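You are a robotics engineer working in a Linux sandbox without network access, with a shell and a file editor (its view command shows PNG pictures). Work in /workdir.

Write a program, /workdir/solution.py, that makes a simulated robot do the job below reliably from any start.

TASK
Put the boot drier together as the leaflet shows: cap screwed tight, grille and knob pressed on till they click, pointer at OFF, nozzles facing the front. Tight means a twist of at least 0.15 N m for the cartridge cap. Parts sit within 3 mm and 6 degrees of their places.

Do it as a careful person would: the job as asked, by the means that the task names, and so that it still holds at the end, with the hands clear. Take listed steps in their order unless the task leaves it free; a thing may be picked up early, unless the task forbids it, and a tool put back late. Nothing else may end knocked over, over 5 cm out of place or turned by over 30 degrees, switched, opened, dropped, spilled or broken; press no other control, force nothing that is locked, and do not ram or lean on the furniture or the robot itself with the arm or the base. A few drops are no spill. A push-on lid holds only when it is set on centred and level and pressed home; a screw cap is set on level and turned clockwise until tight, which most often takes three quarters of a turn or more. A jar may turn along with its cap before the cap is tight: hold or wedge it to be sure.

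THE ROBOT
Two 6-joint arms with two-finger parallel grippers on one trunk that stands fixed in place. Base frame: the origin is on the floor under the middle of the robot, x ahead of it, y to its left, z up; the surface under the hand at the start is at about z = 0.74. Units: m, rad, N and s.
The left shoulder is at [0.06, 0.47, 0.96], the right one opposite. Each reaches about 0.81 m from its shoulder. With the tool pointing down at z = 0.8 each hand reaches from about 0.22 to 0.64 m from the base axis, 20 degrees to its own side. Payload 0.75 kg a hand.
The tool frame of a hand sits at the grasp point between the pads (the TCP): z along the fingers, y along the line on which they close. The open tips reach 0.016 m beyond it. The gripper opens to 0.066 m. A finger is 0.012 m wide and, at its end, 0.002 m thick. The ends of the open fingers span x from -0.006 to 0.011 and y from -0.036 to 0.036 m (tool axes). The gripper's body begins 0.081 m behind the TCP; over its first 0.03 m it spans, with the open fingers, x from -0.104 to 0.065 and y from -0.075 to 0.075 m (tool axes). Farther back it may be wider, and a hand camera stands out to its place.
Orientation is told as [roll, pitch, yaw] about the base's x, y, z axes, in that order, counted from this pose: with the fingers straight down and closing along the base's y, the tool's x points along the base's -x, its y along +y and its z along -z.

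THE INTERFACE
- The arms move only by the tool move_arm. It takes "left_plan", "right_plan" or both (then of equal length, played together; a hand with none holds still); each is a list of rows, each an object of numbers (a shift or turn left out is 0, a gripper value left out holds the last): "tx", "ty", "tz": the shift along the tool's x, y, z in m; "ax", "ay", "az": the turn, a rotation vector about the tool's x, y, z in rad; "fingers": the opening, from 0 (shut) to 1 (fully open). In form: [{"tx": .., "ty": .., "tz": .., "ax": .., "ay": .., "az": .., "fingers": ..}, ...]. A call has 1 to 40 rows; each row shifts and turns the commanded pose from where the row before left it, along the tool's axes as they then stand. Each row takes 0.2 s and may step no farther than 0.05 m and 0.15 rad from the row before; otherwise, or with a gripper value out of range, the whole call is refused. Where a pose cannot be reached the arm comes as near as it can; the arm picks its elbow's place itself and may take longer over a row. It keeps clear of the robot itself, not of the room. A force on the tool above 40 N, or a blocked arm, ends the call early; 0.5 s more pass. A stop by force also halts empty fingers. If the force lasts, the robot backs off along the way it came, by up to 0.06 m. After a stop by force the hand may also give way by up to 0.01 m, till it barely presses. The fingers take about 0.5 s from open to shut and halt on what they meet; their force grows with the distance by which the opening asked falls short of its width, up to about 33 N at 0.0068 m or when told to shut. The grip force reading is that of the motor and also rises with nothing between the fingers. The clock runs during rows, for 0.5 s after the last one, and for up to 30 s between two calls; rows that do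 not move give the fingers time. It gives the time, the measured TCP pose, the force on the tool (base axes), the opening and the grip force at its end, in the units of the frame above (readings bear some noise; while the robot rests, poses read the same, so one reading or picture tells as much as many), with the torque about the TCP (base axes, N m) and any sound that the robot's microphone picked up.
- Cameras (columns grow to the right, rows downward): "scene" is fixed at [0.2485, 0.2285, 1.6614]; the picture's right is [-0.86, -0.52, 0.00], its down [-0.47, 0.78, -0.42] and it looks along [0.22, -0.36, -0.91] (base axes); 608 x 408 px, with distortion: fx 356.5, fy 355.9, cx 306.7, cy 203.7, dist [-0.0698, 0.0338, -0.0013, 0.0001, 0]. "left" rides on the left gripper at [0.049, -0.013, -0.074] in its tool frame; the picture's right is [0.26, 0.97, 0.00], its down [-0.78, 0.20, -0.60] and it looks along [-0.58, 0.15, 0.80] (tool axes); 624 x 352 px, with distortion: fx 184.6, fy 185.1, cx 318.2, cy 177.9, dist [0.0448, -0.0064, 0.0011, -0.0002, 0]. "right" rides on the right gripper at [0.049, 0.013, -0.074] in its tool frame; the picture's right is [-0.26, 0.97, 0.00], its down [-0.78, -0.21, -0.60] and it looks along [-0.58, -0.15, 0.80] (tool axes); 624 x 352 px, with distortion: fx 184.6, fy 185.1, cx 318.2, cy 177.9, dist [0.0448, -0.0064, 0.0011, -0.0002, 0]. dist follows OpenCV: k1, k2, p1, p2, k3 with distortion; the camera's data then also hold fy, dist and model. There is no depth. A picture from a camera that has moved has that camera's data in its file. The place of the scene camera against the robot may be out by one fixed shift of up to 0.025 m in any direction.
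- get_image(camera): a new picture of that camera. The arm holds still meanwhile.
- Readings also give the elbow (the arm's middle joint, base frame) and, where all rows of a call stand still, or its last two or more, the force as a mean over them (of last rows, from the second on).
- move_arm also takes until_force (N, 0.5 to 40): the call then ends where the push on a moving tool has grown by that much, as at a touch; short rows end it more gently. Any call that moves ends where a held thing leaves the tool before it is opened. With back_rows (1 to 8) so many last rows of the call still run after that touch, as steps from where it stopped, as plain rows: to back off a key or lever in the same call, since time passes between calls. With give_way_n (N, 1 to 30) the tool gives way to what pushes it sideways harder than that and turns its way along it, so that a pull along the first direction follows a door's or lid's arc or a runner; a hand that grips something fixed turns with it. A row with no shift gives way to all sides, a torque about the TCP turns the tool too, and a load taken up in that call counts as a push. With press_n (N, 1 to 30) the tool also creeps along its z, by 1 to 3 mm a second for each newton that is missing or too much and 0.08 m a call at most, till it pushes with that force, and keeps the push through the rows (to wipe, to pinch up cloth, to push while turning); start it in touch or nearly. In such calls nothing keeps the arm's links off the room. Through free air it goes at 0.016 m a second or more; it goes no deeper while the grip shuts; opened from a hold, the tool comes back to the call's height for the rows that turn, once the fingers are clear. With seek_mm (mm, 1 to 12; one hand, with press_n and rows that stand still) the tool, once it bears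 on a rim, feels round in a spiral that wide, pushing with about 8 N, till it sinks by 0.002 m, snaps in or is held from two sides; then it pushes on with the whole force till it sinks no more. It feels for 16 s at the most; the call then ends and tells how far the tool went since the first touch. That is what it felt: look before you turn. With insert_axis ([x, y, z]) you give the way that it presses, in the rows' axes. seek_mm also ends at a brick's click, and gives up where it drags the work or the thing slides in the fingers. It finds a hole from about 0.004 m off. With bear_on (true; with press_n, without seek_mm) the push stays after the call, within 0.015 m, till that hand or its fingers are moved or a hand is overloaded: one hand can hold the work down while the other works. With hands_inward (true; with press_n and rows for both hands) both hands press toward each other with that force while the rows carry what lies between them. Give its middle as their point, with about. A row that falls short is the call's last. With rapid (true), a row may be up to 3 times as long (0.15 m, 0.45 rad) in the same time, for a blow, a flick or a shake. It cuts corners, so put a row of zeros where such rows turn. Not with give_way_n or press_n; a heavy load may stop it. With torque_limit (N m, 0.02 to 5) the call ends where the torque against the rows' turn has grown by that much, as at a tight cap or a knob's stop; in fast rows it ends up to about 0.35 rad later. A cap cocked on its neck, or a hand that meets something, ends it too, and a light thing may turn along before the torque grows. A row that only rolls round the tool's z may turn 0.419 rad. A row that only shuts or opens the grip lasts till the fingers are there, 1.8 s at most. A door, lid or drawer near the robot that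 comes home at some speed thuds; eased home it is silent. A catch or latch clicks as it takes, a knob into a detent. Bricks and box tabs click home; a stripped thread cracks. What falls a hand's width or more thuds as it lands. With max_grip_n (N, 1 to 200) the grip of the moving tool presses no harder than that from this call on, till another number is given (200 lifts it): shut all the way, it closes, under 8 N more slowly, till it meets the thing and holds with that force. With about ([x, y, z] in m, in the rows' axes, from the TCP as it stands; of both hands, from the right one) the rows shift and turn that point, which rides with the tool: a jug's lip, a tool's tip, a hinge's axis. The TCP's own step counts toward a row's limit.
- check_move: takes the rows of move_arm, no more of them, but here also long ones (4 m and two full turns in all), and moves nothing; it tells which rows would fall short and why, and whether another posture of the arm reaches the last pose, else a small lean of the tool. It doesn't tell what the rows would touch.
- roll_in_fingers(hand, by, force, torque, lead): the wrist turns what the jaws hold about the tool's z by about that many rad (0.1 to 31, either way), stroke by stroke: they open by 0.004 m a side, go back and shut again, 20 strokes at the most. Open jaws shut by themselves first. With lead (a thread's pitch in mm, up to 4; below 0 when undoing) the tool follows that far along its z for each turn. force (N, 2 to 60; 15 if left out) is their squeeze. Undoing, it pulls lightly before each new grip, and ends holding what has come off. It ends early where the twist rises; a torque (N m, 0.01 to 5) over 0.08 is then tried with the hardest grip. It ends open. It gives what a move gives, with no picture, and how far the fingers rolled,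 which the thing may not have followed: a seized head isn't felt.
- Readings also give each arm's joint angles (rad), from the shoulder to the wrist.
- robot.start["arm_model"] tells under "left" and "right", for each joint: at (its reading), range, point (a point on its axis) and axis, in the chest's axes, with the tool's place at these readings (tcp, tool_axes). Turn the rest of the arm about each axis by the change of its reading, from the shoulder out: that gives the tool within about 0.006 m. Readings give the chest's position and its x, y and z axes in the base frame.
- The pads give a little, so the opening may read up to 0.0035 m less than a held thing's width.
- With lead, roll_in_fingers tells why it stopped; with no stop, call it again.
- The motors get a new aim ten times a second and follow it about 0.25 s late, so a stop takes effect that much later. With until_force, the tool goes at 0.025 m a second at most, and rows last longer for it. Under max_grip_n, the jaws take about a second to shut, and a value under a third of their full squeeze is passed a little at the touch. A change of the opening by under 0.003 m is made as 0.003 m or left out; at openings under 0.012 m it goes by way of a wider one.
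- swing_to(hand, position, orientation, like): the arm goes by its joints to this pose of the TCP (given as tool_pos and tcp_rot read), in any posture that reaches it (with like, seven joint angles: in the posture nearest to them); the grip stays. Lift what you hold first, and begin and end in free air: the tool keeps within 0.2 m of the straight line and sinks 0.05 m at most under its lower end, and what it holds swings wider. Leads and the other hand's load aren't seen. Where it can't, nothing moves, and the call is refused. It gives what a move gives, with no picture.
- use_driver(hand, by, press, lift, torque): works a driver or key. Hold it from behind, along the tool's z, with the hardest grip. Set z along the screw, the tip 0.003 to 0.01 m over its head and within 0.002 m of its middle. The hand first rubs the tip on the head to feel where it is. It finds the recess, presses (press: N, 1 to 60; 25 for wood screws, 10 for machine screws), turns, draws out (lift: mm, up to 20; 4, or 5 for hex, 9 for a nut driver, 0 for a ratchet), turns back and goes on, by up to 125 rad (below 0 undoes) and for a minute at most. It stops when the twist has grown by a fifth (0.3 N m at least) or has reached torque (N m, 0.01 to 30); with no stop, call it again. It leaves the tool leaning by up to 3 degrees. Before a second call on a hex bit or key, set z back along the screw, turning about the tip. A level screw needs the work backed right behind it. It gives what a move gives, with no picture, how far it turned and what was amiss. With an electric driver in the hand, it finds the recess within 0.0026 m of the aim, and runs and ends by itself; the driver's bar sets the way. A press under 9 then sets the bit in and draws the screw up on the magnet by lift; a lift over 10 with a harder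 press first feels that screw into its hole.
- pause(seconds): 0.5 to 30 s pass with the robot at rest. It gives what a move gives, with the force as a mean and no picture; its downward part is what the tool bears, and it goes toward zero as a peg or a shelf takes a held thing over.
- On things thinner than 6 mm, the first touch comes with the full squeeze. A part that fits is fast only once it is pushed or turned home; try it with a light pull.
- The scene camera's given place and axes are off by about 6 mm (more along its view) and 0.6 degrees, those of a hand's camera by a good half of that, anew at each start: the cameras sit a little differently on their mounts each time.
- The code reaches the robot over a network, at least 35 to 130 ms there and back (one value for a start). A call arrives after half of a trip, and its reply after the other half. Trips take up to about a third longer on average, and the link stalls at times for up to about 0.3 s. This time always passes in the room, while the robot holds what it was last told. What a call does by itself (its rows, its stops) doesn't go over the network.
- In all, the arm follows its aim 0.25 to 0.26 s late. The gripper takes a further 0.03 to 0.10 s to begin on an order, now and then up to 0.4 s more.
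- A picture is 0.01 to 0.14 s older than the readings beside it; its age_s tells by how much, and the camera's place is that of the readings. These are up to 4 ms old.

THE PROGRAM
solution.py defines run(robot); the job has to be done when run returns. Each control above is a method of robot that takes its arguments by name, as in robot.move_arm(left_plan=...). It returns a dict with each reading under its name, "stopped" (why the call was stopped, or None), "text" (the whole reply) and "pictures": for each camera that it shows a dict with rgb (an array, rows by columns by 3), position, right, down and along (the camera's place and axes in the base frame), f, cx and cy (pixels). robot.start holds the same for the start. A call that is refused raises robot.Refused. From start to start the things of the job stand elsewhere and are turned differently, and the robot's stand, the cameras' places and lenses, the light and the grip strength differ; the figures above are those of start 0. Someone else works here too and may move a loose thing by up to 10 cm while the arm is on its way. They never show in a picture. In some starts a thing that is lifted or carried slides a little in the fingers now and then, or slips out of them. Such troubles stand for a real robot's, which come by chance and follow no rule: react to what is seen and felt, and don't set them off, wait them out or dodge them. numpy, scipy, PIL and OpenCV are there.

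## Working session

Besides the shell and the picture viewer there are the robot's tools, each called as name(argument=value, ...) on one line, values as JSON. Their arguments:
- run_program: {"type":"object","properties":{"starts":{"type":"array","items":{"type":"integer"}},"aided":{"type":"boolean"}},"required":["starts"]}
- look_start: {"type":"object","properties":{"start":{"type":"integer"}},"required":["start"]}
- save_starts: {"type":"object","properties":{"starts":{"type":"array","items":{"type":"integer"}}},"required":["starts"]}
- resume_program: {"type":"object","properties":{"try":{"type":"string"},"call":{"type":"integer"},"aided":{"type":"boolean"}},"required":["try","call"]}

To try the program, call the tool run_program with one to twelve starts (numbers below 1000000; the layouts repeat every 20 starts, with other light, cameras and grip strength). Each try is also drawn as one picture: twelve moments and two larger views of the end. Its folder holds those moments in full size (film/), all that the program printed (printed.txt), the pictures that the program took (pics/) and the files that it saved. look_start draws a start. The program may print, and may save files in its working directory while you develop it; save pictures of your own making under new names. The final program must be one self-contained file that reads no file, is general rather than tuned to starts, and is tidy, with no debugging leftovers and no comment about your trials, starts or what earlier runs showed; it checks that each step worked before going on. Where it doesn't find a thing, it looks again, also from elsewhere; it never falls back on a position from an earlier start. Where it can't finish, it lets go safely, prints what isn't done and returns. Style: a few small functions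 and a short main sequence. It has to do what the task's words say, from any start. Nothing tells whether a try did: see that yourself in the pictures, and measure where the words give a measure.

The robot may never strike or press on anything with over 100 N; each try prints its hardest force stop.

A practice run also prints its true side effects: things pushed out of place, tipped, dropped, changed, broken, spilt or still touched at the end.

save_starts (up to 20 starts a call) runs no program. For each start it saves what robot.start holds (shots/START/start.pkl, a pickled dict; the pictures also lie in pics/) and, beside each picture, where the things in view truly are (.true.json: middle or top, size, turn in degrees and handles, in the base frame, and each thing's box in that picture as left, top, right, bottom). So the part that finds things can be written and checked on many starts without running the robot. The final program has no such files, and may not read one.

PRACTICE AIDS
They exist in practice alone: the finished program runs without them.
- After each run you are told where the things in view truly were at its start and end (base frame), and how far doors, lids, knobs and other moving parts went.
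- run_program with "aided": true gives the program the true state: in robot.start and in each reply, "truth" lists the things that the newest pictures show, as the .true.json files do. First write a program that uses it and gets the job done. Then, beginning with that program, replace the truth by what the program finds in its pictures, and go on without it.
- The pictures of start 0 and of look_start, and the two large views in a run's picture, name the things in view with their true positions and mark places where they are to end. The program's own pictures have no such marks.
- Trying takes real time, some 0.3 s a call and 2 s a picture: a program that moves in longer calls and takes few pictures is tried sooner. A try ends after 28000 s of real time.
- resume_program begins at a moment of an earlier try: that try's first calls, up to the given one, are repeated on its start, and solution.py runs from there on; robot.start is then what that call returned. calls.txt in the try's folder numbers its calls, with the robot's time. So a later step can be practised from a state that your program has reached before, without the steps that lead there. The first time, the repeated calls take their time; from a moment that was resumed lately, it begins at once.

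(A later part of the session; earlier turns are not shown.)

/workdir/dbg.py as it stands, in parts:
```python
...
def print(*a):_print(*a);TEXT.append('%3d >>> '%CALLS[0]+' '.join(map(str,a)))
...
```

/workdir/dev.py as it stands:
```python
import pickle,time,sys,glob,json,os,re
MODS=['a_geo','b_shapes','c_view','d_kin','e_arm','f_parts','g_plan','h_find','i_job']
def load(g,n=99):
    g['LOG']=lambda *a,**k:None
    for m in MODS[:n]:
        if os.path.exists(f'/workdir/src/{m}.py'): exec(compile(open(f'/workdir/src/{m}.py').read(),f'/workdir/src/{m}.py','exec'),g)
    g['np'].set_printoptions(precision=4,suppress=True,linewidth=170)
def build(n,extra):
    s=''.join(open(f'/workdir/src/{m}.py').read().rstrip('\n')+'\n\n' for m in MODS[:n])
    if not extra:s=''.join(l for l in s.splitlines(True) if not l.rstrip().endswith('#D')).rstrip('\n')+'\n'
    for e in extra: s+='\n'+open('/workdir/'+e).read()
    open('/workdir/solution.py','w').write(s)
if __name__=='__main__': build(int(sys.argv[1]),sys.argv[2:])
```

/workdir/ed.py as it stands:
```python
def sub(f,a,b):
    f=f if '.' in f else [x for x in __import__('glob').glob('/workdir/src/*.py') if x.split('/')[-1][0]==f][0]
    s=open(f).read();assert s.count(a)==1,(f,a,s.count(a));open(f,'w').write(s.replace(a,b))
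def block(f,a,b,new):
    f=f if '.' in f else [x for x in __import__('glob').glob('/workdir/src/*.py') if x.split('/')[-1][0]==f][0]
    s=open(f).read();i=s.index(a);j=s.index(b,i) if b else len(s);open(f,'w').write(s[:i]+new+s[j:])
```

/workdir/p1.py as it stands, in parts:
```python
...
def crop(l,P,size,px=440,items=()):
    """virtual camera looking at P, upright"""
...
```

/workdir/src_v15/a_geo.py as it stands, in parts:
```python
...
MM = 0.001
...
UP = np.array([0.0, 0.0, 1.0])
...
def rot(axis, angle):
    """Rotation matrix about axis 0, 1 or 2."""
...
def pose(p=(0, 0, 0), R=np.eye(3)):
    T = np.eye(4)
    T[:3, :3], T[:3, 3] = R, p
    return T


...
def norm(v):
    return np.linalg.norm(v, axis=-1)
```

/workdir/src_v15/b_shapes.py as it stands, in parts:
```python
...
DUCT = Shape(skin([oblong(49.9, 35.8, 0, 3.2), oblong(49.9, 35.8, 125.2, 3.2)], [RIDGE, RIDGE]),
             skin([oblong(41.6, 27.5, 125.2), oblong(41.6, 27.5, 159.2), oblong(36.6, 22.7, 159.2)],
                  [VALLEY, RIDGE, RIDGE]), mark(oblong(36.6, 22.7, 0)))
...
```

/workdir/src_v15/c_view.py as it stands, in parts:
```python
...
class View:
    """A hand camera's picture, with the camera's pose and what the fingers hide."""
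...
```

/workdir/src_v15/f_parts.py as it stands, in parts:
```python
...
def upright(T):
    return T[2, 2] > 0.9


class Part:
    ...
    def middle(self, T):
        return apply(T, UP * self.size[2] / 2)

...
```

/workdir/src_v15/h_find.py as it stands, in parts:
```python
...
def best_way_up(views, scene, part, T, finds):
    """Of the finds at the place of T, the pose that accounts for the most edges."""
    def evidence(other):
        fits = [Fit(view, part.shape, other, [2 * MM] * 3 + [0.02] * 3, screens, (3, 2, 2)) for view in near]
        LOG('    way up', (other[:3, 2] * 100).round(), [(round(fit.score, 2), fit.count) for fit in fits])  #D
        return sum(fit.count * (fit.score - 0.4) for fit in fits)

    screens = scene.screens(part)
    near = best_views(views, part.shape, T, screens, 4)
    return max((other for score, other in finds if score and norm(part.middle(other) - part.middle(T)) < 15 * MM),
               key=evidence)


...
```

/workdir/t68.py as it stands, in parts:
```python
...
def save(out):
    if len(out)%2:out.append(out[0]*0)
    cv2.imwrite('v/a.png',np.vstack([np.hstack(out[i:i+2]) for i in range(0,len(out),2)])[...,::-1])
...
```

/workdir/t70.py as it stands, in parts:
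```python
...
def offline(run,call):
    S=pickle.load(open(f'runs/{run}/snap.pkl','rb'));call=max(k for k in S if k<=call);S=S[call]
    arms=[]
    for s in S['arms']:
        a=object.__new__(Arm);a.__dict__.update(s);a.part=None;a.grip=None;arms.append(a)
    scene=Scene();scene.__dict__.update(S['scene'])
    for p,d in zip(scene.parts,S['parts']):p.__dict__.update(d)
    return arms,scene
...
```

View /workdir/v/a.png

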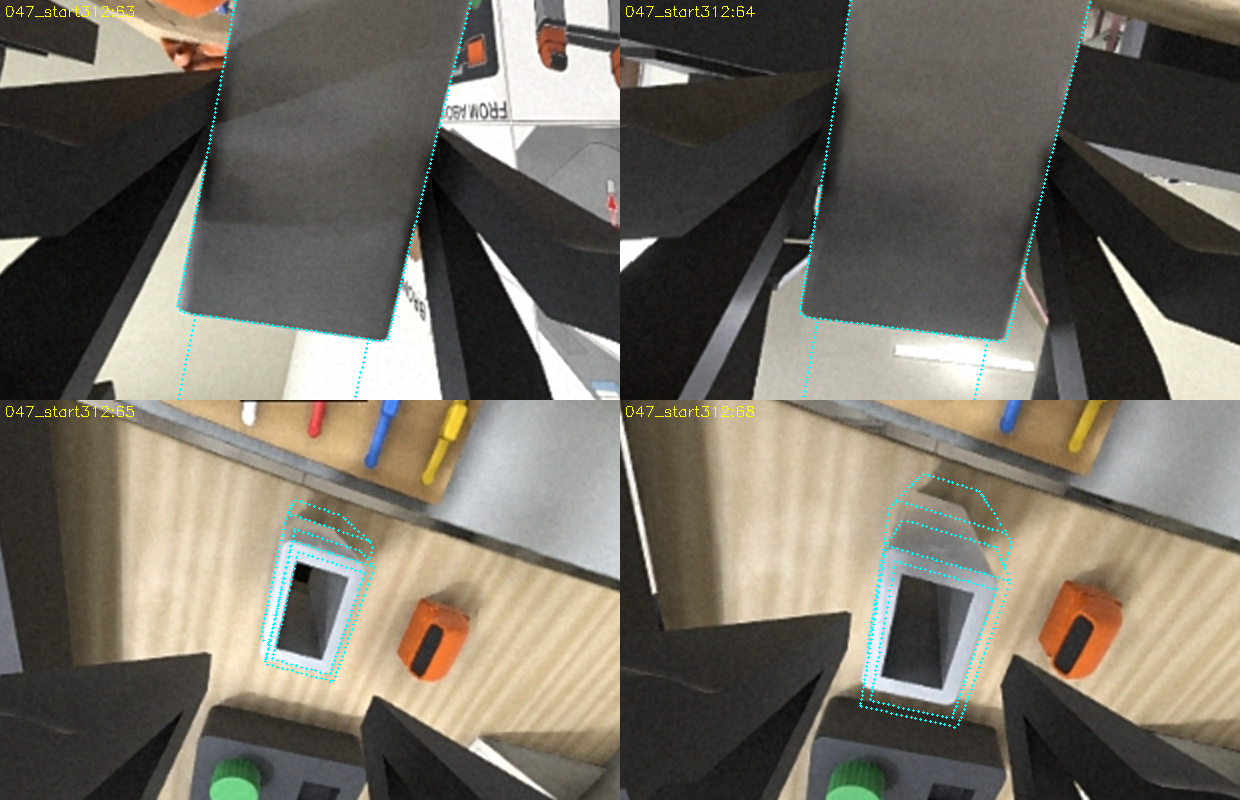

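```bash
cd /workdir && python3 - <<'EOF'
from ed import *
sub('h','''    return max((other for score, other in finds if score and norm(part.middle(other) - part.middle(T)) < 15 * MM),
               key=evidence)
''','''    rivals = [other for score, other in finds if score and norm(part.middle(other) - part.middle(T)) < 15 * MM]
    if part.shape is DUCT and not upright(T):  # its wide stretch fits just as well end for end
        rivals.append(T @ pose(UP * 125.2 * MM, rot(0, np.pi)))
    return max(rivals, key=evidence)
''')
EOF
cat > t78.py <<'EOF'
from t70 import *
import t70
for run in '047_start312 047_start317 047_start310 047_start303 047_start308 032_start183 032_start184 033_start192 033_start193'.split():
    P=[p for p in pickle.load(open(f'runs/{run}/log.pkl','rb')) if p['tag']=='find' and p['name']=='air duct' and not upright(p['T'])]
    if not P:print(run,'none');continue
    p=P[0];V=[v for v in pickle.load(open(f'runs/{run}/views.pkl','rb')) if v['call']==p['call']]
    arms,scene=offline(run,p['call']-1);views=[View(v['pic'],v['cam'],v['fingers'],v['wood']) for v in V]
    part=[q for q in scene.parts if q.name=='air duct' and q.pose is None][0];out=[]
    t70.LOG=lambda *x,**k:out.append('%s %.0f'%(x[2] and [(float(a),int(b)) for a,b in x[2]],sum(b*(a-0.4) for a,b in x[2])))
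    T=best_way_up(views,scene,part,p['T'],[(1,p['T'])]);print(run,'FLIPPED' if T is not p['T'] else 'kept',(part.middle(T)*1000).round(),*out,sep=' | ')
EOF
python3 t78.py; sed -n '/^289 /,/^335 /p' runs/047_start310/log.txt | grep -v "way up" | sed -E 's/  */ /g' | cut -c1-130 | head -36
```

```text
047_start312 | FLIPPED | [-200.  149.   17.] | [(0.78, 111), (0.81, 104), (0.76, 110)] 124 | [(0.84, 129), (0.83, 118), (0.9, 108)] 162
047_start317 | kept | [ 86. 166.  18.] | [(0.59, 148), (0.69, 118), (0.57, 93)] 78 | [(0.47, 183), (0.6, 134), (0.56, 96)] 55
047_start310 | kept | [-76. -11. 103.] | [(0.86, 201), (0.76, 306), (0.95, 106)] 261 | [(0.72, 216), (0.55, 236), (0.79, 130)] 155
047_start303 | kept | [-270.  187.   24.] | [(0.83, 156), (0.87, 118), (0.8, 129)] 174 | [(0.73, 141), (0.71, 116), (0.62, 143)] 114
047_start308 | kept | [ 87. 146.  26.] | [(0.85, 87), (0.9, 94), (0.82, 92)] 125 | [(0.69, 88), (0.67, 122), (0.82, 74)] 90
289 arrive [-0.5 0.9 7.9]
289 >>> Trying again: the air duct is not in the fingers
292 arrive [ 1. -0. 2.3]
295 arrive [-1.4 0.5 -2.8]
298 arrive [2.6 0.4 5.5]
300 find air duct 0.72 [-76. -11. 103. 5. -88. 47.] [20 20 27 28 32 21 71 43 43 58 35 28 26 43 44 43 42 43 28] #64
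300 air duct left angle 90 w 50 h 110 aside 0 ahead 0 lean -40 open 66 cost 1.8 to [-280. -40. 0. 0.]
302 arrive [-2. -1.7 -1.4]
303 sight 0.76 329 [ 0.4 -1.5 0. -0.7 -0.3 0.1] #65
304 at 52 [-0.3 -0.2 -0.3]
305 sight 0.74 374 [ 0.1 -0.5 -0.2 -0.1 -0. 0. ] #66
306 at 34 [-0.7 0.5 0.6]
307 sight 0.71 418 [-0.6 -0.1 0.3 -0.2 0.1 0.1] #67
308 at 16 [0.6 0. 1.3]
309 sight 0.68 490 [-0.4 1.5 -0. 0.5 0.2 -0. ] #68
310 settle [-0.2 0.1 -0.4]
310 at 0 [-0.1 0.1 -0.4]
311 shut 49.0 of 50.0
313 arrive [1.8 5.1 8.5]
314 held 0.14 614 [ 0. 0.1 -0. -0.3 0.2 0.1] slid 0.71 428 [-2.2 -0.1 -0.3 -0. 18.1 1.4] !SLID #69
315 settle [1.6 6.8 8. ]
316 settle [ 0.4 -0.3 0.3]
318 lower 2.4 [-6.5, 2.8, 10.6]
321 sight 0.72 288 [-0.2 2.6 1.2 0. -0. -0.1] #70
321 air duct left angle 0 w 28 h 140 aside 0 ahead 0 lean 0 open 43 cost 0.0 to [-80. 40.1 34. 0. ]
323 arrive [-1.1 -0.2 -0.5]
324 sight 0.78 239 [-0.3 0.3 0.4 -0. 0.3 0.1] #71
325 at 52 [ 0.3 -0.2 -1.2]
326 sight 0.74 268 [ 0.2 -0.8 0.3 -0.3 0. -0.4] #72
327 at 34 [-0.1 -0.9 0.8]
328 sight 0.78 299 [-0.1 -0.1 0.2 -0.1 -0. 0. ] #73
329 at 16 [0.1 0.4 0.4]
330 sight 0.71 340 [-0.2 -0.1 0.4 0. -0. 0.2] #74
331 settle [-0. -0.8 0. ]
331 at 0 [-0. -0.8 0. ]
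332 shut 27.0 of 27.5Traceback (most recent call last):
  File "/workdir/t78.py", line 4, in <module>
    P=[p for p in pickle.load(open(f'runs/{run}/log.pkl','rb')) if p['tag']=='find' and p['name']=='air duct' and not upright(p['T'])]
                              ~~~~^^^^^^^^^^^^^^^^^^^^^^^^^^^^
FileNotFoundError: [Errno 2] No such file or directory: 'runs/032_start183/log.pkl'
```

```bash
cd /workdir && rm -rf src_v15 && cp -r src src_v15 && python3 dev.py 9 && cp solution.py clean_v15.py && python3 t65.py; awk 'length>120' solution.py; grep -nE "LOG|#D|pickle|open\(|SNAP|truth" solution.py; diff clean_v14.py solution.py; md5sum solution.py
```

```text
unused run
route 31 lines
tour 27 lines
coloured_like unused {'layer'}
undefined set()
683c683
<     for height, cost in ((110, 0), (75, 2), (40, 3)):
---
>     for height, cost in ((110, 0), (75, 2), (40, 3), (14, 4)):
687c687
<     flat_falls, duct_falls = [(1, 90), (0, 180)], list(itertools.product((0, 1), range(45, 136, 15)))
---
>     flat_falls, duct_falls = [(1, 90), (0, 180)], list(itertools.product((0, 1), range(30, 136, 15)))
733a734,736
>     def lost(self):
>         return [part for part in self.parts if part.lost_at is not None]
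> 
749,751c752,753
<         for part in self.parts:
<             if part.lost_at is not None:
<                 found.append(block(flat(*part.lost_at[:2]), part.size + [0.22, 0.22, min(part.lost_at[2], TOP)]))
---
>         found += [block(flat(*part.lost_at[:2]), part.size + [0.22, 0.22, min(part.lost_at[2], TOP)])
>                   for part in self.lost() if part not in without]
1069c1071
<         return [carry for rest in part.rests if abs(rest[2, 2] - round(start[2, 2]) - rise) < 0.15
---
>         return [carry for rest in part.rests if abs(rest[2, 2] - round(start[2, 2]) - rise) < 0.125
1277a1280,1284
> def plausible(part, T):
>     """Whether a fair match will do: not so for a plain underside, nor for a duct far from where it fell."""
>     return T[2, 2] > -0.9 and (part.shape is not DUCT or norm((part.middle(T) - part.lost_at)[:2]) < 0.25)
> 
> 
1281c1288
<     spots = spots[(norm((spots - part.lost_at)[:, :2]) < 0.17) & (apply(inv(scene.leaflet), spots)[:, 1] < -10 * MM)]
---
>     spots = spots[norm((spots - part.lost_at)[:, :2]) < 0.17]
1287,1290c1294,1297
<         score, T = surest([find_among(views, scene, part, guesses, spots, rest),
<                            find_on_bench(views, space, scene, part, rest)])
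<         doubtful = rest[2, 2] < -0.9 and score < 0.72  # a plain underside is easily matched
<         finds.append((0 if doubtful else 0.9 * score, T))
---
>         before_leaflet = apply(inv(scene.leaflet), spots)[:, 1] < part.middle(rest)[2] / 2 - 20 * MM
>         finds.append(surest((0.9 * score, T) for score, T in (
>             find_among(views, scene, part, guesses, spots[before_leaflet], rest),
>             find_on_bench(views, space, scene, part, rest)) if score > 0.72 or score and plausible(part, T)))
1302,1303c1309,1312
<     return max((other for score, other in finds if score and norm(part.middle(other) - part.middle(T)) < 15 * MM),
<                key=evidence)
---
>     rivals = [other for score, other in finds if score and norm(part.middle(other) - part.middle(T)) < 15 * MM]
>     if part.shape is DUCT and not upright(T):  # its wide stretch fits just as well end for end
>         rivals.append(T @ pose(UP * 125.2 * MM, rot(0, np.pi)))
>     return max(rivals, key=evidence)
1368c1377
<     last = [part.lost_at * [1, 1, 0] for part in scene.parts if part.lost_at is not None]
---
>     last = [part.lost_at * [1, 1, 0] for part in scene.lost()]
1708a1718,1721
>     if scene.lost() and min(room(arm, arm.q, scene.blocks(), arm.opening)) < -20 * MM:  # where a lost part may be
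>         way_up = route(arm, arm.q, lifted(arm.q, 0.1), scene.blocks(*scene.lost()), arm.opening)
>         if way_up:
>             arm.follow(way_up)
1715c1728
<     fallen = not upright(part.pose)
---
>     unsure = not upright(part.pose) and part.shape is not DUCT  # a small part's way up is easily mistaken
1725c1738
<     if fallen:
---
>     if unsure:
71fa300669fca0411f4569996a4b2092  solution.py
```

run_program(starts=[320,321,322,323,324,325,326,327,328,329])

```text
start 320: the program ran to its end; ended at 851 s after 433 calls; force stops 1, the hardest at 40 N; side effects: none; picture: runs/048_start320/film.png
truly, at the start (base frame, m): boot drier base middle [0.446, -0.02, 0.775], turned -89.0 degrees; pleated air filter middle [0.321, 0.188, 0.75], turned -82.0 degrees; scent cartridge middle [0.594, 0.187, 0.765], turned -43.0 degrees; drip catcher middle [0.43, -0.224, 0.749], turned -165.0 degrees; air duct middle [0.399, 0.251, 0.819], turned -130.0 degrees; shoe nozzle middle [0.507, 0.172, 0.774], turned -148.0 degrees; air duct middle [0.556, -0.335, 0.819], turned -178.0 degrees; shoe nozzle middle [0.519, -0.211, 0.774], turned -92.0 degrees; duct brace middle [0.587, -0.105, 0.747], turned -94.0 degrees; filter grille middle [0.418, 0.17, 0.747], turned -90.0 degrees; cartridge cap middle [0.578, 0.133, 0.753], turned -90.0 degrees; timer knob middle [0.338, -0.263, 0.75], turned -142.0 degrees; green lace strap middle [0.345, 0.337, 0.757], turned -90.0 degrees; white lace strap middle [0.385, 0.337, 0.757], turned -90.0 degrees; red lace strap middle [0.425, 0.337, 0.757], turned -90.0 degrees; blue lace strap middle [0.465, 0.337, 0.757], turned -90.0 degrees
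truly, at the end (base frame, m): boot drier base middle [0.447, -0.02, 0.775], turned -90.0 degrees; pleated air filter middle [0.488, -0.02, 0.799], turned 90.0 degrees; drip catcher middle [0.408, -0.02, 0.802], turned -90.0 degrees; air duct middle [0.487, 0.06, 0.853], turned 90.0 degrees; shoe nozzle middle [0.485, 0.061, 0.947], turned -90.0 degrees; air duct middle [0.488, -0.099, 0.853], turned 90.0 degrees; shoe nozzle middle [0.485, -0.099, 0.947], turned -90.0 degrees; duct brace middle [0.488, -0.019, 0.906], turned -90.0 degrees; filter grille middle [0.487, -0.02, 0.808], turned 90.0 degrees; cartridge cap middle [0.407, 0.077, 0.814], turned 1.0 degrees; timer knob middle [0.404, -0.117, 0.811], turned -89.0 degrees; tongue of the washed left trainer middle [0.462, 0.452, 0.828], turned to -0.0 degrees (shut 0.0, open 50.0); green lace strap middle [0.345, 0.337, 0.757], turned -90.0 degrees; red polish tin middle [0.335, -0.415, 0.748], turned -90.0 degrees; white lace strap middle [0.385, 0.337, 0.757], turned -90.0 degrees; red lace strap middle [0.425, 0.337, 0.757], turned -90.0 degrees
truly, parts that move: tongue of the washed left trainer turns from 0 (shut) to 50 (open) degrees: -0 at the start, -0 to -0 on the way, -0 at the end; brown box left front ear turns from 90 (shut) to 0 (open) degrees: -0 at the start, -0 to -0 on the way, -0 at the end; brown box left back ear turns from 90 (shut) to 0 (open) degrees: 0 at the start, 0 to 0 on the way, 0 at the end
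The boot drier is put together.

start 321: the program ran to its end; ended at 769 s after 384 calls; force stops 0; side effects: none; picture: runs/048_start321/film.png
truly, at the start (base frame, m): boot drier base middle [0.37, 0.054, 0.775], turned -89.0 degrees; pleated air filter middle [0.234, 0.344, 0.75], turned 92.0 degrees; scent cartridge middle [0.544, 0.34, 0.765], turned -81.0 degrees; drip catcher middle [0.331, -0.175, 0.749], turned 108.0 degrees; air duct middle [0.337, 0.347, 0.819], turned -177.0 degrees; shoe nozzle middle [0.394, 0.246, 0.774], turned 135.0 degrees; air duct middle [0.508, -0.201, 0.819], turned -139.0 degrees; shoe nozzle middle [0.414, -0.163, 0.774], turned -84.0 degrees; duct brace middle [0.237, 0.164, 0.747], turned -87.0 degrees; filter grille middle [0.309, 0.254, 0.747], turned -76.0 degrees; cartridge cap middle [0.446, 0.335, 0.753], turned 159.0 degrees; timer knob middle [0.219, -0.152, 0.75], turned -174.0 degrees; leaflet middle [0.59, 0.089, 0.88], turned -85.0 degrees; yellow lace strap middle [0.405, 0.437, 0.757], turned -90.0 degrees; blue lace strap middle [0.365, 0.437, 0.757], turned -90.0 degrees; red lace strap middle [0.325, 0.437, 0.757], turned -90.0 degrees
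truly, at the end (base frame, m): boot drier base middle [0.37, 0.054, 0.775], turned -89.0 degrees; pleated air filter middle [0.41, 0.055, 0.799], turned -89.0 degrees; drip catcher middle [0.33, 0.054, 0.802], turned -89.0 degrees; air duct middle [0.409, 0.134, 0.853], turned 91.0 degrees; shoe nozzle middle [0.405, 0.134, 0.947], turned -89.0 degrees; air duct middle [0.412, -0.025, 0.853], turned -89.0 degrees; shoe nozzle middle [0.409, -0.024, 0.947], turned -89.0 degrees; duct brace middle [0.41, 0.055, 0.906], turned 91.0 degrees; filter grille middle [0.41, 0.055, 0.808], turned 91.0 degrees; cartridge cap middle [0.328, 0.15, 0.814], turned 150.0 degrees; timer knob middle [0.327, -0.044, 0.811], turned -89.0 degrees; tongue of the washed left trainer middle [0.362, 0.552, 0.828], turned to -0.0 degrees (shut 0.0, open 50.0); green lace strap middle [0.245, 0.437, 0.757], turned -90.0 degrees; white lace strap middle [0.285, 0.437, 0.757], turned -90.0 degrees; red lace strap middle [0.325, 0.437, 0.757], turned -90.0 degrees; blue lace strap middle [0.365, 0.437, 0.757], turned -90.0 degrees
truly, parts that move: tongue of the washed left trainer turns from 0 (shut) to 50 (open) degrees: -0 at the start, -0 to -0 on the way, -0 at the end; brown box left front ear turns from 90 (shut) to 0 (open) degrees: -0 at the start, -0 to -0 on the way, -0 at the end; brown box wall top turns from 90 (shut) to 0 (open) degrees: -0 at the start, -0 to -0 on the way, -0 at the end; brown box left side turns from 90 (shut) to 0 (open) degrees: 0 at the start, 0 to 0 on the way, 0 at the end; brown box left back ear turns from 90 (shut) to 0 (open) degrees: 0 at the start, 0 to 0 on the way, 0 at the end; brown box left lid wing turns from 90 (shut) to 0 (open) degrees: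 0 at the start, 0 to 0 on the way, 0 at the end; brown box front wall turns from 90 (shut) to 0 (open) degrees: -0 at the start, -0 to -0 on the way, -0 at the end
The boot drier is put together.

start 322: the program ran to its end; ended at 886 s after 401 calls; force stops 1, the hardest at 40 N; side effects: none; picture: runs/048_start322/film.png
truly, at the start (base frame, m): boot drier base middle [0.362, -0.017, 0.775], turned -90.0 degrees; pleated air filter middle [0.501, 0.029, 0.75], turned -121.0 degrees; scent cartridge middle [0.489, 0.247, 0.765], turned 166.0 degrees; drip catcher middle [0.318, -0.225, 0.749], turned -92.0 degrees; air duct middle [0.509, 0.148, 0.819], turned -87.0 degrees; shoe nozzle middle [0.428, 0.176, 0.774], turned -116.0 degrees; air duct middle [0.478, -0.326, 0.819], turned 53.0 degrees; shoe nozzle middle [0.394, -0.248, 0.774], turned -75.0 degrees; duct brace middle [0.235, 0.035, 0.747], turned -93.0 degrees; filter grille middle [0.325, 0.205, 0.747], turned -99.0 degrees; cartridge cap middle [0.4, 0.243, 0.753], turned -90.0 degrees; timer knob middle [0.203, -0.23, 0.75], turned 74.0 degrees; suede brush middle [0.318, -0.415, 0.749], turned -90.0 degrees; leaflet middle [0.634, -0.035, 0.88], turned -90.0 degrees; spare laces middle [0.395, -0.415, 0.748], turned -90.0 degrees; red lace strap middle [0.325, 0.337, 0.757], turned -90.0 degrees
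truly, at the end (base frame, m): boot drier base middle [0.361, -0.015, 0.775], turned -90.0 degrees; pleated air filter middle [0.401, -0.015, 0.799], turned -90.0 degrees; drip catcher middle [0.321, -0.016, 0.802], turned 90.0 degrees; air duct middle [0.401, 0.065, 0.853], turned -88.0 degrees; shoe nozzle middle [0.398, 0.064, 0.947], turned -87.0 degrees; air duct middle [0.402, -0.095, 0.853], turned 91.0 degrees; shoe nozzle middle [0.399, -0.095, 0.947], turned -90.0 degrees; duct brace middle [0.401, -0.015, 0.906], turned -90.0 degrees; filter grille middle [0.401, -0.015, 0.808], turned 90.0 degrees; cartridge cap middle [0.321, 0.081, 0.814], turned -80.0 degrees; timer knob middle [0.318, -0.113, 0.811], turned -90.0 degrees; tongue of the washed left trainer middle [0.362, 0.452, 0.828], turned to -0.0 degrees (shut 0.0, open 50.0); green lace strap middle [0.245, 0.337, 0.757], turned -90.0 degrees; white lace strap middle [0.285, 0.337, 0.757], turned -90.0 degrees; washed left trainer middle [0.36, 0.454, 0.801], turned 90.0 degrees; red polish tin middle [0.235, -0.415, 0.748], turned -90.0 degrees
truly, parts that move: tongue of the washed left trainer turns from 0 (shut) to 50 (open) degrees: -0 at the start, -0 to -0 on the way, -0 at the end; brown box left front ear turns from 90 (shut) to 0 (open) degrees: -0 at the start, -0 to -0 on the way, -0 at the end; brown box left back ear turns from 90 (shut) to 0 (open) degrees: 0 at the start, 0 to 0 on the way, 0 at the end
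The boot drier is put together.

start 323: the program ran to its end; ended at 850 s after 408 calls; force stops 0; side effects: none; picture: runs/048_start323/film.png
truly, at the start (base frame, m): boot drier base middle [0.428, 0.002, 0.775], turned -90.0 degrees; pleated air filter middle [0.259, 0.228, 0.75], turned -76.0 degrees; scent cartridge middle [0.258, 0.311, 0.765], turned 112.0 degrees; drip catcher middle [0.367, -0.223, 0.749], turned -84.0 degrees; air duct middle [0.561, 0.059, 0.819], turned 94.0 degrees; shoe nozzle middle [0.513, 0.197, 0.774], turned -104.0 degrees; air duct middle [0.553, -0.045, 0.819], turned 15.0 degrees; shoe nozzle middle [0.448, -0.201, 0.774], turned 70.0 degrees; duct brace middle [0.293, 0.028, 0.747], turned -96.0 degrees; filter grille middle [0.357, 0.196, 0.747], turned -103.0 degrees; cartridge cap middle [0.393, 0.279, 0.753], turned -100.0 degrees; timer knob middle [0.267, -0.201, 0.75], turned -153.0 degrees; white lace strap middle [0.335, 0.387, 0.757], turned -90.0 degrees; red lace strap middle [0.375, 0.387, 0.757], turned -90.0 degrees; green lace strap middle [0.295, 0.387, 0.757], turned -90.0 degrees; suede brush middle [0.368, -0.365, 0.749], turned -90.0 degrees
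truly, at the end (base frame, m): boot drier base middle [0.431, 0.002, 0.775], turned -91.0 degrees; pleated air filter middle [0.471, 0.001, 0.799], turned 89.0 degrees; drip catcher middle [0.391, 0.004, 0.802], turned -91.0 degrees; air duct middle [0.473, 0.081, 0.853], turned 89.0 degrees; shoe nozzle middle [0.47, 0.081, 0.947], turned -91.0 degrees; air duct middle [0.469, -0.078, 0.853], turned 89.0 degrees; shoe nozzle middle [0.466, -0.079, 0.947], turned -91.0 degrees; duct brace middle [0.471, 0.001, 0.906], turned -91.0 degrees; filter grille middle [0.471, 0.001, 0.808], turned 88.0 degrees; cartridge cap middle [0.393, 0.1, 0.814], turned 108.0 degrees; timer knob middle [0.384, -0.094, 0.811], turned -95.0 degrees; tongue of the washed left trainer middle [0.412, 0.502, 0.828], turned to -0.0 degrees (shut 0.0, open 50.0); green lace strap middle [0.295, 0.387, 0.757], turned -90.0 degrees; white lace strap middle [0.335, 0.387, 0.757], turned -90.0 degrees; red polish tin middle [0.285, -0.365, 0.748], turned -90.0 degrees; red lace strap middle [0.375, 0.387, 0.757], turned -90.0 degrees
truly, parts that move: tongue of the washed left trainer turns from 0 (shut) to 50 (open) degrees: -0 at the start, -0 to -0 on the way, -0 at the end; brown box left front ear turns from 90 (shut) to 0 (open) degrees: -0 at the start, -0 to -0 on the way, -0 at the end; brown box left back ear turns from 90 (shut) to 0 (open) degrees: 0 at the start, 0 to 0 on the way, 0 at the end; brown box left side turns from 90 (shut) to 0 (open) degrees: 0 at the start, 0 to 0 on the way, 0 at the end
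The boot drier is put together.

start 324: the program ran to its end; ended at 801 s after 383 calls; force stops 1, the hardest at 40 N; side effects: none; picture: runs/048_start324/film.png
truly, at the start (base frame, m): boot drier base middle [0.415, 0.015, 0.775], turned -90.0 degrees; pleated air filter middle [0.552, 0.066, 0.75], turned 164.0 degrees; scent cartridge middle [0.289, 0.215, 0.765], turned -141.0 degrees; drip catcher middle [0.37, -0.237, 0.749], turned -71.0 degrees; air duct middle [0.55, 0.242, 0.819], turned -83.0 degrees; shoe nozzle middle [0.473, 0.215, 0.774], turned 166.0 degrees; air duct middle [0.518, -0.25, 0.819], turned 171.0 degrees; shoe nozzle middle [0.525, -0.167, 0.774], turned 148.0 degrees; duct brace middle [0.264, 0.034, 0.747], turned -86.0 degrees; filter grille middle [0.37, 0.253, 0.747], turned -100.0 degrees; cartridge cap middle [0.458, 0.295, 0.753], turned -92.0 degrees; timer knob middle [0.269, -0.192, 0.75], turned -173.0 degrees; leaflet middle [0.684, 0.015, 0.88], turned -90.0 degrees; white lace strap middle [0.335, 0.387, 0.757], turned -90.0 degrees; red lace strap middle [0.375, 0.387, 0.757], turned -90.0 degrees; green lace strap middle [0.295, 0.387, 0.757], turned -90.0 degrees
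truly, at the end (base frame, m): boot drier base middle [0.415, 0.015, 0.775], turned -90.0 degrees; pleated air filter middle [0.455, 0.015, 0.799], turned 91.0 degrees; drip catcher middle [0.375, 0.015, 0.802], turned 90.0 degrees; air duct middle [0.455, 0.095, 0.853], turned -90.0 degrees; shoe nozzle middle [0.453, 0.096, 0.947], turned -90.0 degrees; air duct middle [0.455, -0.065, 0.853], turned -90.0 degrees; shoe nozzle middle [0.453, -0.064, 0.947], turned -90.0 degrees; duct brace middle [0.456, 0.015, 0.906], turned 90.0 degrees; filter grille middle [0.455, 0.015, 0.808], turned 90.0 degrees; cartridge cap middle [0.375, 0.112, 0.814], turned 107.0 degrees; timer knob middle [0.371, -0.082, 0.811], turned -88.0 degrees; tongue of the washed left trainer middle [0.412, 0.502, 0.828], turned to -0.0 degrees (shut 0.0, open 50.0); green lace strap middle [0.295, 0.387, 0.757], turned -90.0 degrees; white lace strap middle [0.335, 0.387, 0.757], turned -90.0 degrees; red polish tin middle [0.285, -0.365, 0.748], turned -90.0 degrees; brown box left front ear middle [0.31, -0.467, 0.741], turned to -0.0 degrees (shut 90.0, open 0.0)
truly, parts that move: tongue of the washed left trainer turns from 0 (shut) to 50 (open) degrees: -0 at the start, -0 to -0 on the way, -0 at the end; brown box left side turns from 90 (shut) to 0 (open) degrees: 0 at the start, 0 to 0 on the way, 0 at the end; brown box left back ear turns from 90 (shut) to 0 (open) degrees: 0 at the start, 0 to 0 on the way, 0 at the end; brown box left front ear turns from 90 (shut) to 0 (open) degrees: -0 at the start, -0 to -0 on the way, -0 at the end
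The boot drier is put together.

start 325: the program ran to its end; ended at 874 s after 434 calls; force stops 0; side effects: none; picture: runs/048_start325/film.png
truly, at the start (base frame, m): boot drier base middle [0.412, -0.001, 0.775], turned -87.0 degrees; pleated air filter middle [0.295, 0.223, 0.75], turned -82.0 degrees; scent cartridge middle [0.229, 0.195, 0.765], turned 17.0 degrees; drip catcher middle [0.364, -0.234, 0.749], turned -90.0 degrees; air duct middle [0.557, -0.121, 0.819], turned -175.0 degrees; shoe nozzle middle [0.45, 0.216, 0.774], turned -85.0 degrees; air duct middle [0.548, 0.106, 0.819], turned 97.0 degrees; shoe nozzle middle [0.443, -0.196, 0.774], turned -67.0 degrees; duct brace middle [0.277, 0.041, 0.747], turned -94.0 degrees; filter grille middle [0.375, 0.231, 0.747], turned -83.0 degrees; cartridge cap middle [0.465, 0.29, 0.753], turned -81.0 degrees; timer knob middle [0.292, -0.211, 0.75], turned -157.0 degrees; white lace strap middle [0.335, 0.387, 0.757], turned -90.0 degrees; green lace strap middle [0.295, 0.387, 0.757], turned -90.0 degrees; red lace strap middle [0.375, 0.387, 0.757], turned -90.0 degrees; suede brush middle [0.368, -0.365, 0.749], turned -90.0 degrees
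truly, at the end (base frame, m): boot drier base middle [0.413, -0.001, 0.775], turned -87.0 degrees; pleated air filter middle [0.453, 0.001, 0.799], turned 93.0 degrees; drip catcher middle [0.373, -0.003, 0.802], turned -87.0 degrees; air duct middle [0.457, -0.08, 0.853], turned -87.0 degrees; shoe nozzle middle [0.447, 0.08, 0.947], turned -87.0 degrees; air duct middle [0.449, 0.081, 0.853], turned 93.0 degrees; shoe nozzle middle [0.455, -0.08, 0.947], turned -87.0 degrees; duct brace middle [0.453, 0.001, 0.906], turned 93.0 degrees; filter grille middle [0.453, 0.001, 0.808], turned -87.0 degrees; cartridge cap middle [0.368, 0.094, 0.814], turned 156.0 degrees; timer knob middle [0.374, -0.1, 0.811], turned -87.0 degrees; tongue of the washed left trainer middle [0.412, 0.502, 0.828], turned to -0.0 degrees (shut 0.0, open 50.0); green lace strap middle [0.295, 0.387, 0.757], turned -90.0 degrees; white lace strap middle [0.335, 0.387, 0.757], turned -90.0 degrees; red polish tin middle [0.285, -0.365, 0.748], turned -90.0 degrees; red lace strap middle [0.375, 0.387, 0.757], turned -90.0 degrees
truly, parts that move: tongue of the washed left trainer turns from 0 (shut) to 50 (open) degrees: -0 at the start, -0 to -0 on the way, -0 at the end; brown box left front ear turns from 90 (shut) to 0 (open) degrees: -0 at the start, -0 to -0 on the way, -0 at the end
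Trying again: the knob doesn't sit right for pressing
The boot drier is put together.

start 326: the program ran to its end; ended at 849 s after 410 calls; force stops 0; side effects: none; picture: runs/048_start326/film.png
truly, at the start (base frame, m): boot drier base middle [0.368, 0.021, 0.775], turned -88.0 degrees; pleated air filter middle [0.214, 0.171, 0.75], turned -77.0 degrees; scent cartridge middle [0.504, 0.063, 0.765], turned 41.0 degrees; drip catcher middle [0.339, -0.224, 0.749], turned -89.0 degrees; air duct middle [0.303, 0.299, 0.819], turned 75.0 degrees; shoe nozzle middle [0.466, 0.21, 0.774], turned 174.0 degrees; air duct middle [0.507, -0.099, 0.819], turned 77.0 degrees; shoe nozzle middle [0.425, -0.199, 0.774], turned 53.0 degrees; duct brace middle [0.215, -0.007, 0.747], turned -95.0 degrees; filter grille middle [0.325, 0.211, 0.747], turned -175.0 degrees; cartridge cap middle [0.379, 0.289, 0.753], turned 12.0 degrees; timer knob middle [0.264, -0.157, 0.75], turned 84.0 degrees; white lace strap middle [0.285, 0.387, 0.757], turned -90.0 degrees; blue lace strap middle [0.365, 0.387, 0.757], turned -90.0 degrees; green lace strap middle [0.245, 0.387, 0.757], turned -90.0 degrees; yellow lace strap middle [0.405, 0.387, 0.757], turned -90.0 degrees
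truly, at the end (base frame, m): boot drier base middle [0.367, 0.022, 0.775], turned -87.0 degrees; pleated air filter middle [0.407, 0.023, 0.799], turned 93.0 degrees; drip catcher middle [0.327, 0.02, 0.802], turned -87.0 degrees; air duct middle [0.403, 0.103, 0.853], turned -87.0 degrees; shoe nozzle middle [0.401, 0.102, 0.947], turned -87.0 degrees; air duct middle [0.41, -0.057, 0.853], turned 92.0 degrees; shoe nozzle middle [0.408, -0.057, 0.947], turned -88.0 degrees; duct brace middle [0.407, 0.023, 0.906], turned 92.0 degrees; filter grille middle [0.407, 0.024, 0.808], turned -88.0 degrees; cartridge cap middle [0.323, 0.117, 0.814], turned 1.0 degrees; timer knob middle [0.328, -0.077, 0.811], turned -85.0 degrees; tongue of the washed left trainer middle [0.361, 0.502, 0.828], turned to -0.0 degrees (shut 0.0, open 50.0); green lace strap middle [0.245, 0.387, 0.757], turned -90.0 degrees; white lace strap middle [0.285, 0.387, 0.757], turned -90.0 degrees; red lace strap middle [0.325, 0.387, 0.757], turned -90.0 degrees; red polish tin middle [0.235, -0.365, 0.748], turned -90.0 degrees
truly, parts that move: tongue of the washed left trainer turns from 0 (shut) to 50 (open) degrees: -0 at the start, -0 to -0 on the way, -0 at the end; brown box left back ear turns from 90 (shut) to 0 (open) degrees: 0 at the start, 0 to 0 on the way, 0 at the end; brown box left front ear turns from 90 (shut) to 0 (open) degrees: -0 at the start, -0 to -0 on the way, -0 at the end
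The boot drier is put together.

start 327: the program ran to its end; ended at 1045 s after 503 calls; force stops 1, the hardest at 40 N; side effects: none; picture: runs/048_start327/film.png
truly, at the start (base frame, m): boot drier base middle [0.464, -0.068, 0.775], turned -91.0 degrees; pleated air filter middle [0.32, 0.122, 0.75], turned -87.0 degrees; scent cartridge middle [0.558, 0.134, 0.765], turned 87.0 degrees; drip catcher middle [0.408, -0.304, 0.749], turned -97.0 degrees; air duct middle [0.601, 0.04, 0.819], turned 72.0 degrees; shoe nozzle middle [0.497, 0.113, 0.774], turned -111.0 degrees; air duct middle [0.589, -0.344, 0.819], turned 115.0 degrees; shoe nozzle middle [0.497, -0.312, 0.774], turned -56.0 degrees; duct brace middle [0.313, -0.115, 0.747], turned -82.0 degrees; filter grille middle [0.405, 0.137, 0.747], turned -106.0 degrees; cartridge cap middle [0.487, 0.189, 0.753], turned -77.0 degrees; timer knob middle [0.324, -0.289, 0.75], turned -137.0 degrees; green lace strap middle [0.345, 0.287, 0.757], turned -90.0 degrees; white lace strap middle [0.385, 0.287, 0.757], turned -90.0 degrees; red lace strap middle [0.425, 0.287, 0.757], turned -90.0 degrees; blue lace strap middle [0.465, 0.287, 0.757], turned -90.0 degrees
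truly, at the end (base frame, m): boot drier base middle [0.468, -0.066, 0.775], turned -89.0 degrees; pleated air filter middle [0.508, -0.065, 0.799], turned -88.0 degrees; drip catcher middle [0.429, -0.066, 0.802], turned -90.0 degrees; air duct middle [0.508, 0.014, 0.853], turned 91.0 degrees; shoe nozzle middle [0.505, 0.014, 0.947], turned -89.0 degrees; air duct middle [0.51, -0.145, 0.853], turned -89.0 degrees; shoe nozzle middle [0.506, -0.146, 0.947], turned -89.0 degrees; duct brace middle [0.509, -0.065, 0.906], turned 91.0 degrees; filter grille middle [0.508, -0.065, 0.808], turned -88.0 degrees; cartridge cap middle [0.427, 0.031, 0.814], turned -27.0 degrees; timer knob middle [0.426, -0.163, 0.811], turned -89.0 degrees; tongue of the washed left trainer middle [0.462, 0.402, 0.828], turned to -0.0 degrees (shut 0.0, open 50.0); red polish tin middle [0.335, -0.465, 0.748], turned -90.0 degrees; green lace strap middle [0.345, 0.287, 0.757], turned -90.0 degrees; white lace strap middle [0.385, 0.287, 0.757], turned -90.0 degrees; suede brush middle [0.418, -0.465, 0.749], turned -90.0 degrees
truly, parts that move: tongue of the washed left trainer turns from 0 (shut) to 50 (open) degrees: -0 at the start, -0 to -0 on the way, -0 at the end; brown box left side turns from 90 (shut) to 0 (open) degrees: 0 at the start, 0 to 0 on the way, 0 at the end; brown box left back ear turns from 90 (shut) to 0 (open) degrees: 0 at the start, 0 to 0 on the way, 0 at the end
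Trying again: the knob doesn't sit right for pressing
Trying again: the knob doesn't sit right for pressing
The boot drier is put together.

start 328: the program ran to its end; ended at 2624 s after 1050 calls; force stops 1, the hardest at 40 N; side effects: none; picture: runs/048_start328/film.png
truly, at the start (base frame, m): boot drier base middle [0.365, -0.035, 0.775], turned -90.0 degrees; pleated air filter middle [0.209, 0.204, 0.75], turned -101.0 degrees; scent cartridge middle [0.545, 0.235, 0.765], turned 107.0 degrees; drip catcher middle [0.322, -0.239, 0.749], turned 130.0 degrees; air duct middle [0.503, -0.08, 0.819], turned 164.0 degrees; shoe nozzle middle [0.466, 0.153, 0.774], turned 92.0 degrees; air duct middle [0.495, -0.206, 0.819], turned -166.0 degrees; shoe nozzle middle [0.421, -0.256, 0.774], turned -22.0 degrees; duct brace middle [0.206, -0.059, 0.747], turned -91.0 degrees; filter grille middle [0.325, 0.194, 0.747], turned -90.0 degrees; cartridge cap middle [0.409, 0.235, 0.753], turned -76.0 degrees; timer knob middle [0.203, -0.258, 0.75], turned -133.0 degrees; suede eraser middle [0.472, -0.415, 0.748], turned -90.0 degrees; spare laces middle [0.395, -0.415, 0.748], turned -90.0 degrees; leaflet middle [0.641, -0.134, 0.88], turned -90.0 degrees; suede brush middle [0.318, -0.415, 0.749], turned -90.0 degrees
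truly, at the end (base frame, m): boot drier base middle [0.365, -0.033, 0.775], turned -90.0 degrees; pleated air filter middle [0.404, -0.033, 0.799], turned 90.0 degrees; drip catcher middle [0.325, -0.033, 0.802], turned -90.0 degrees; air duct middle [0.24, 0.131, 0.758], turned -30.0 degrees; shoe nozzle middle [0.305, 0.244, 0.758], turned 90.0 degrees; air duct middle [0.405, -0.11, 0.855], turned -90.0 degrees; shoe nozzle middle [0.403, -0.102, 0.952], turned -90.0 degrees; duct brace middle [0.405, -0.028, 0.897], turned -90.0 degrees; filter grille middle [0.405, -0.034, 0.808], turned 90.0 degrees; cartridge cap middle [0.325, 0.064, 0.814], turned -87.0 degrees; timer knob middle [0.321, -0.13, 0.811], turned -90.0 degrees; tongue of the washed left trainer middle [0.362, 0.452, 0.828], turned to -0.0 degrees (shut 0.0, open 50.0); green lace strap middle [0.245, 0.337, 0.757], turned -90.0 degrees; red polish tin middle [0.235, -0.415, 0.748], turned -90.0 degrees; white lace strap middle [0.285, 0.337, 0.757], turned -90.0 degrees; washed left trainer middle [0.36, 0.454, 0.801], turned 90.0 degrees
truly, parts that move: tongue of the washed left trainer turns from 0 (shut) to 50 (open) degrees: -0 at the start, -0 to -0 on the way, -0 at the end; brown box left front ear turns from 90 (shut) to 0 (open) degrees: -0 at the start, -0 to -0 on the way, -0 at the end; brown box left lid wing turns from 90 (shut) to 0 (open) degrees: 0 at the start, 0 to 0 on the way, 0 at the end; brown box left back ear turns from 90 (shut) to 0 (open) degrees: 0 at the start, 0 to 0 on the way, 0 at the end
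Trying again: the filter is no longer where it was
Trying again: the drip catcher is not in the fingers
Trying again: the drip catcher is no longer where it was
Trying again: the drip catcher is no longer where it was
Trying again: the drip catcher is no longer where it was
Trying again: the knob is no longer where it was
Trying again: the knob doesn't sit right for pressing
Trying again: the right hand stopped: stopped in row 9 (right hand): the force on the tool passed its limit at 40 N (the readings are from after the stop); the commanded pose is now the measured one
Trying again: the right hand stopped: out of reach
Trying again: the brace is not in the fingers
Trying again: the brace is not in its place
Trying again: the brace is not in its place
Trying again: the shoe nozzle is not in its place
Trying again: the shoe nozzle is no longer where it was
Trying again: the shoe nozzle is not in its place
Trying again: the shoe nozzle is no longer where it was
Trying again: the shoe nozzle is not in its place
Trying again: the shoe nozzle is no longer where it was
Trying again: the shoe nozzle is no longer where it was
Trying again: the shoe nozzle is no longer where it was
Trying again: the shoe nozzle is no longer where it was
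Stopped: the shoe nozzle could not be fitted
Not done: shoe nozzle, shoe nozzle

start 329: the program ran to its end; ended at 778 s after 370 calls; force stops 0; side effects: none; picture: runs/048_start329/film.png
truly, at the start (base frame, m): boot drier base middle [0.462, 0.07, 0.775], turned -91.0 degrees; pleated air filter middle [0.336, 0.29, 0.75], turned -90.0 degrees; scent cartridge middle [0.588, 0.16, 0.765], turned -48.0 degrees; drip catcher middle [0.4, -0.22, 0.749], turned -16.0 degrees; air duct middle [0.596, 0.028, 0.819], turned 120.0 degrees; shoe nozzle middle [0.511, 0.272, 0.774], turned -130.0 degrees; air duct middle [0.562, -0.243, 0.819], turned -3.0 degrees; shoe nozzle middle [0.516, -0.115, 0.774], turned -51.0 degrees; duct brace middle [0.326, 0.04, 0.747], turned -84.0 degrees; filter grille middle [0.404, 0.279, 0.747], turned -96.0 degrees; cartridge cap middle [0.5, 0.343, 0.753], turned -90.0 degrees; timer knob middle [0.431, -0.127, 0.75], turned -43.0 degrees; red polish tin middle [0.335, -0.315, 0.748], turned -90.0 degrees; suede brush middle [0.418, -0.315, 0.749], turned -90.0 degrees; spare laces middle [0.495, -0.315, 0.748], turned -90.0 degrees
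truly, at the end (base frame, m): boot drier base middle [0.462, 0.07, 0.775], turned -91.0 degrees; pleated air filter middle [0.502, 0.069, 0.799], turned 89.0 degrees; drip catcher middle [0.423, 0.071, 0.802], turned 89.0 degrees; air duct middle [0.503, 0.15, 0.853], turned 89.0 degrees; shoe nozzle middle [0.501, 0.151, 0.947], turned -91.0 degrees; air duct middle [0.502, -0.01, 0.853], turned -91.0 degrees; shoe nozzle middle [0.5, -0.009, 0.947], turned -91.0 degrees; duct brace middle [0.503, 0.071, 0.906], turned -91.0 degrees; filter grille middle [0.502, 0.07, 0.808], turned 89.0 degrees; cartridge cap middle [0.423, 0.168, 0.814], turned -72.0 degrees; timer knob middle [0.417, -0.026, 0.811], turned -72.0 degrees; green lace strap middle [0.345, 0.437, 0.757], turned -90.0 degrees; tongue of the washed left trainer middle [0.462, 0.552, 0.828], turned to -0.0 degrees (shut 0.0, open 50.0); white lace strap middle [0.385, 0.437, 0.757], turned -90.0 degrees; brown box left front ear middle [0.36, -0.417, 0.741], turned to -0.0 degrees (shut 90.0, open 0.0); red polish tin middle [0.335, -0.315, 0.748], turned -90.0 degrees
truly, parts that move: tongue of the washed left trainer turns from 0 (shut) to 50 (open) degrees: -0 at the start, -0 to -0 on the way, -0 at the end; brown box left front ear turns from 90 (shut) to 0 (open) degrees: -0 at the start, -0 to -0 on the way, -0 at the end; brown box inner wall turns from 90 (shut) to 0 (open) degrees: 0 at the start, 0 to 0 on the way, 0 at the end; brown box wall top turns from 90 (shut) to 0 (open) degrees: -0 at the start, -0 to -0 on the way, -0 at the end; brown box left back ear turns from 90 (shut) to 0 (open) degrees: 0 at the start, 0 to 0 on the way, 0 at the end
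The boot drier is put together.
```

```bash
cd /workdir && ls runs/048_start329/pics | grep png | tr '\n' ' ' | sed 's/.png//g' | cut -c200-900; grep -n "POINTER\|^KNOB" -A1 src/b_shapes.py | head -20; sed -n '/def hue/,/^$/p' src/c_view.py
```

```text
59_left 061_left 068_left 073_left 075_left 077_left 079_left 086_left 088_left 094_left 101_left 105_left 107_left 109_left 111_left 117_left 119_left 130_left 133_left 136_left 138_left 140_left 146_left 148_left 186_left 191_right 193_right 195_right 197_right 203_right 205_right 214_right 218_right 221_right 223_right 225_right 227_right 233_right 235_right 239_right 240_right 244_right 250_right 258_right 261_right 263_right 265_right 267_right 274_right 276_right 285_right 289_right 293_left 296_left 298_left 300_left 305_left 307_left 314_left 318_left 320_left 322_left 324_left 329_left 331_left 339_left 342_left 344_left 346_left 348_left 353_left 356_left 364_left 369_right 371_righ
122:KNOB = Shape(skin([circle(r, z, n=36) for r, z in ((16.85, 0), (16.85, 3.3), (14.7, 3.8), (15, 19.2))],
123-                  [RIDGE, OUTLINE, NEVER, RIDGE]), mark([(3.9, -0.3, 21), (0, 14.8, 21), (-3.9, -0.3, 21)]),
--
126:POINTER = lattice([0], np.linspace(3, 9, 5), [20.5]) * MM  # points on the knob's pale pointer
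127-DUCT = Shape(skin([oblong(49.9, 35.8, 0, 3.2), oblong(49.9, 35.8, 125.2, 3.2)], [RIDGE, RIDGE]),
    def hue(self):
        """Maps of red against green and of green against blue, counted from the bench's wood."""
        return -np.diff(np.log(self.image), axis=2) * 2 - self.wood
```

```bash
cd /workdir && python3 -c "
from PIL import Image,ImageDraw
ns=('223','227','233','235','239','240','244','250','258')
W=Image.new('RGB',(1200,900))
for i,n in enumerate(ns):
    im=Image.open(f'runs/048_start329/pics/{n}_right.png').convert('RGB').crop((215,50,415,200)).resize((400,300),Image.BICUBIC)
    ImageDraw.Draw(im).text((4,4),n,fill=(255,255,0));W.paste(im,((i%3)*400,(i//3)*300))
W.save('v329.png')
"; awk '$1>=195 && $1<=230' runs/048_start329/calls.txt | awk '{printf "%s:%s:%s ",$1,$2,substr($4,1,1)}'
```

```text
195:419.2:m 196:420.8:m 197:424.4:m 198:424.5:g 199:427.5:m 200:427.6:g 201:430.3:m 202:432.1:m 203:435.8:m 204:435.9:g 205:437.1:g 206:440.4:m 207:441.7:m 208:441.8:g 209:444.8:m 210:446.0:m 211:447.2:m 212:450.6:m 213:453.1:m 214:453.4:g 215:455.9:m 216:459.7:m 217:461.5:m 218:462.8:m 219:466.0:m 220:467.4:m 221:467.5:g 222:472.8:m 223:478.2:m 224:478.3:g 225:480.5:m 226:480.6:g 227:482.5:m 228:482.6:g 229:484.5:m 230:484.6:g 
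```

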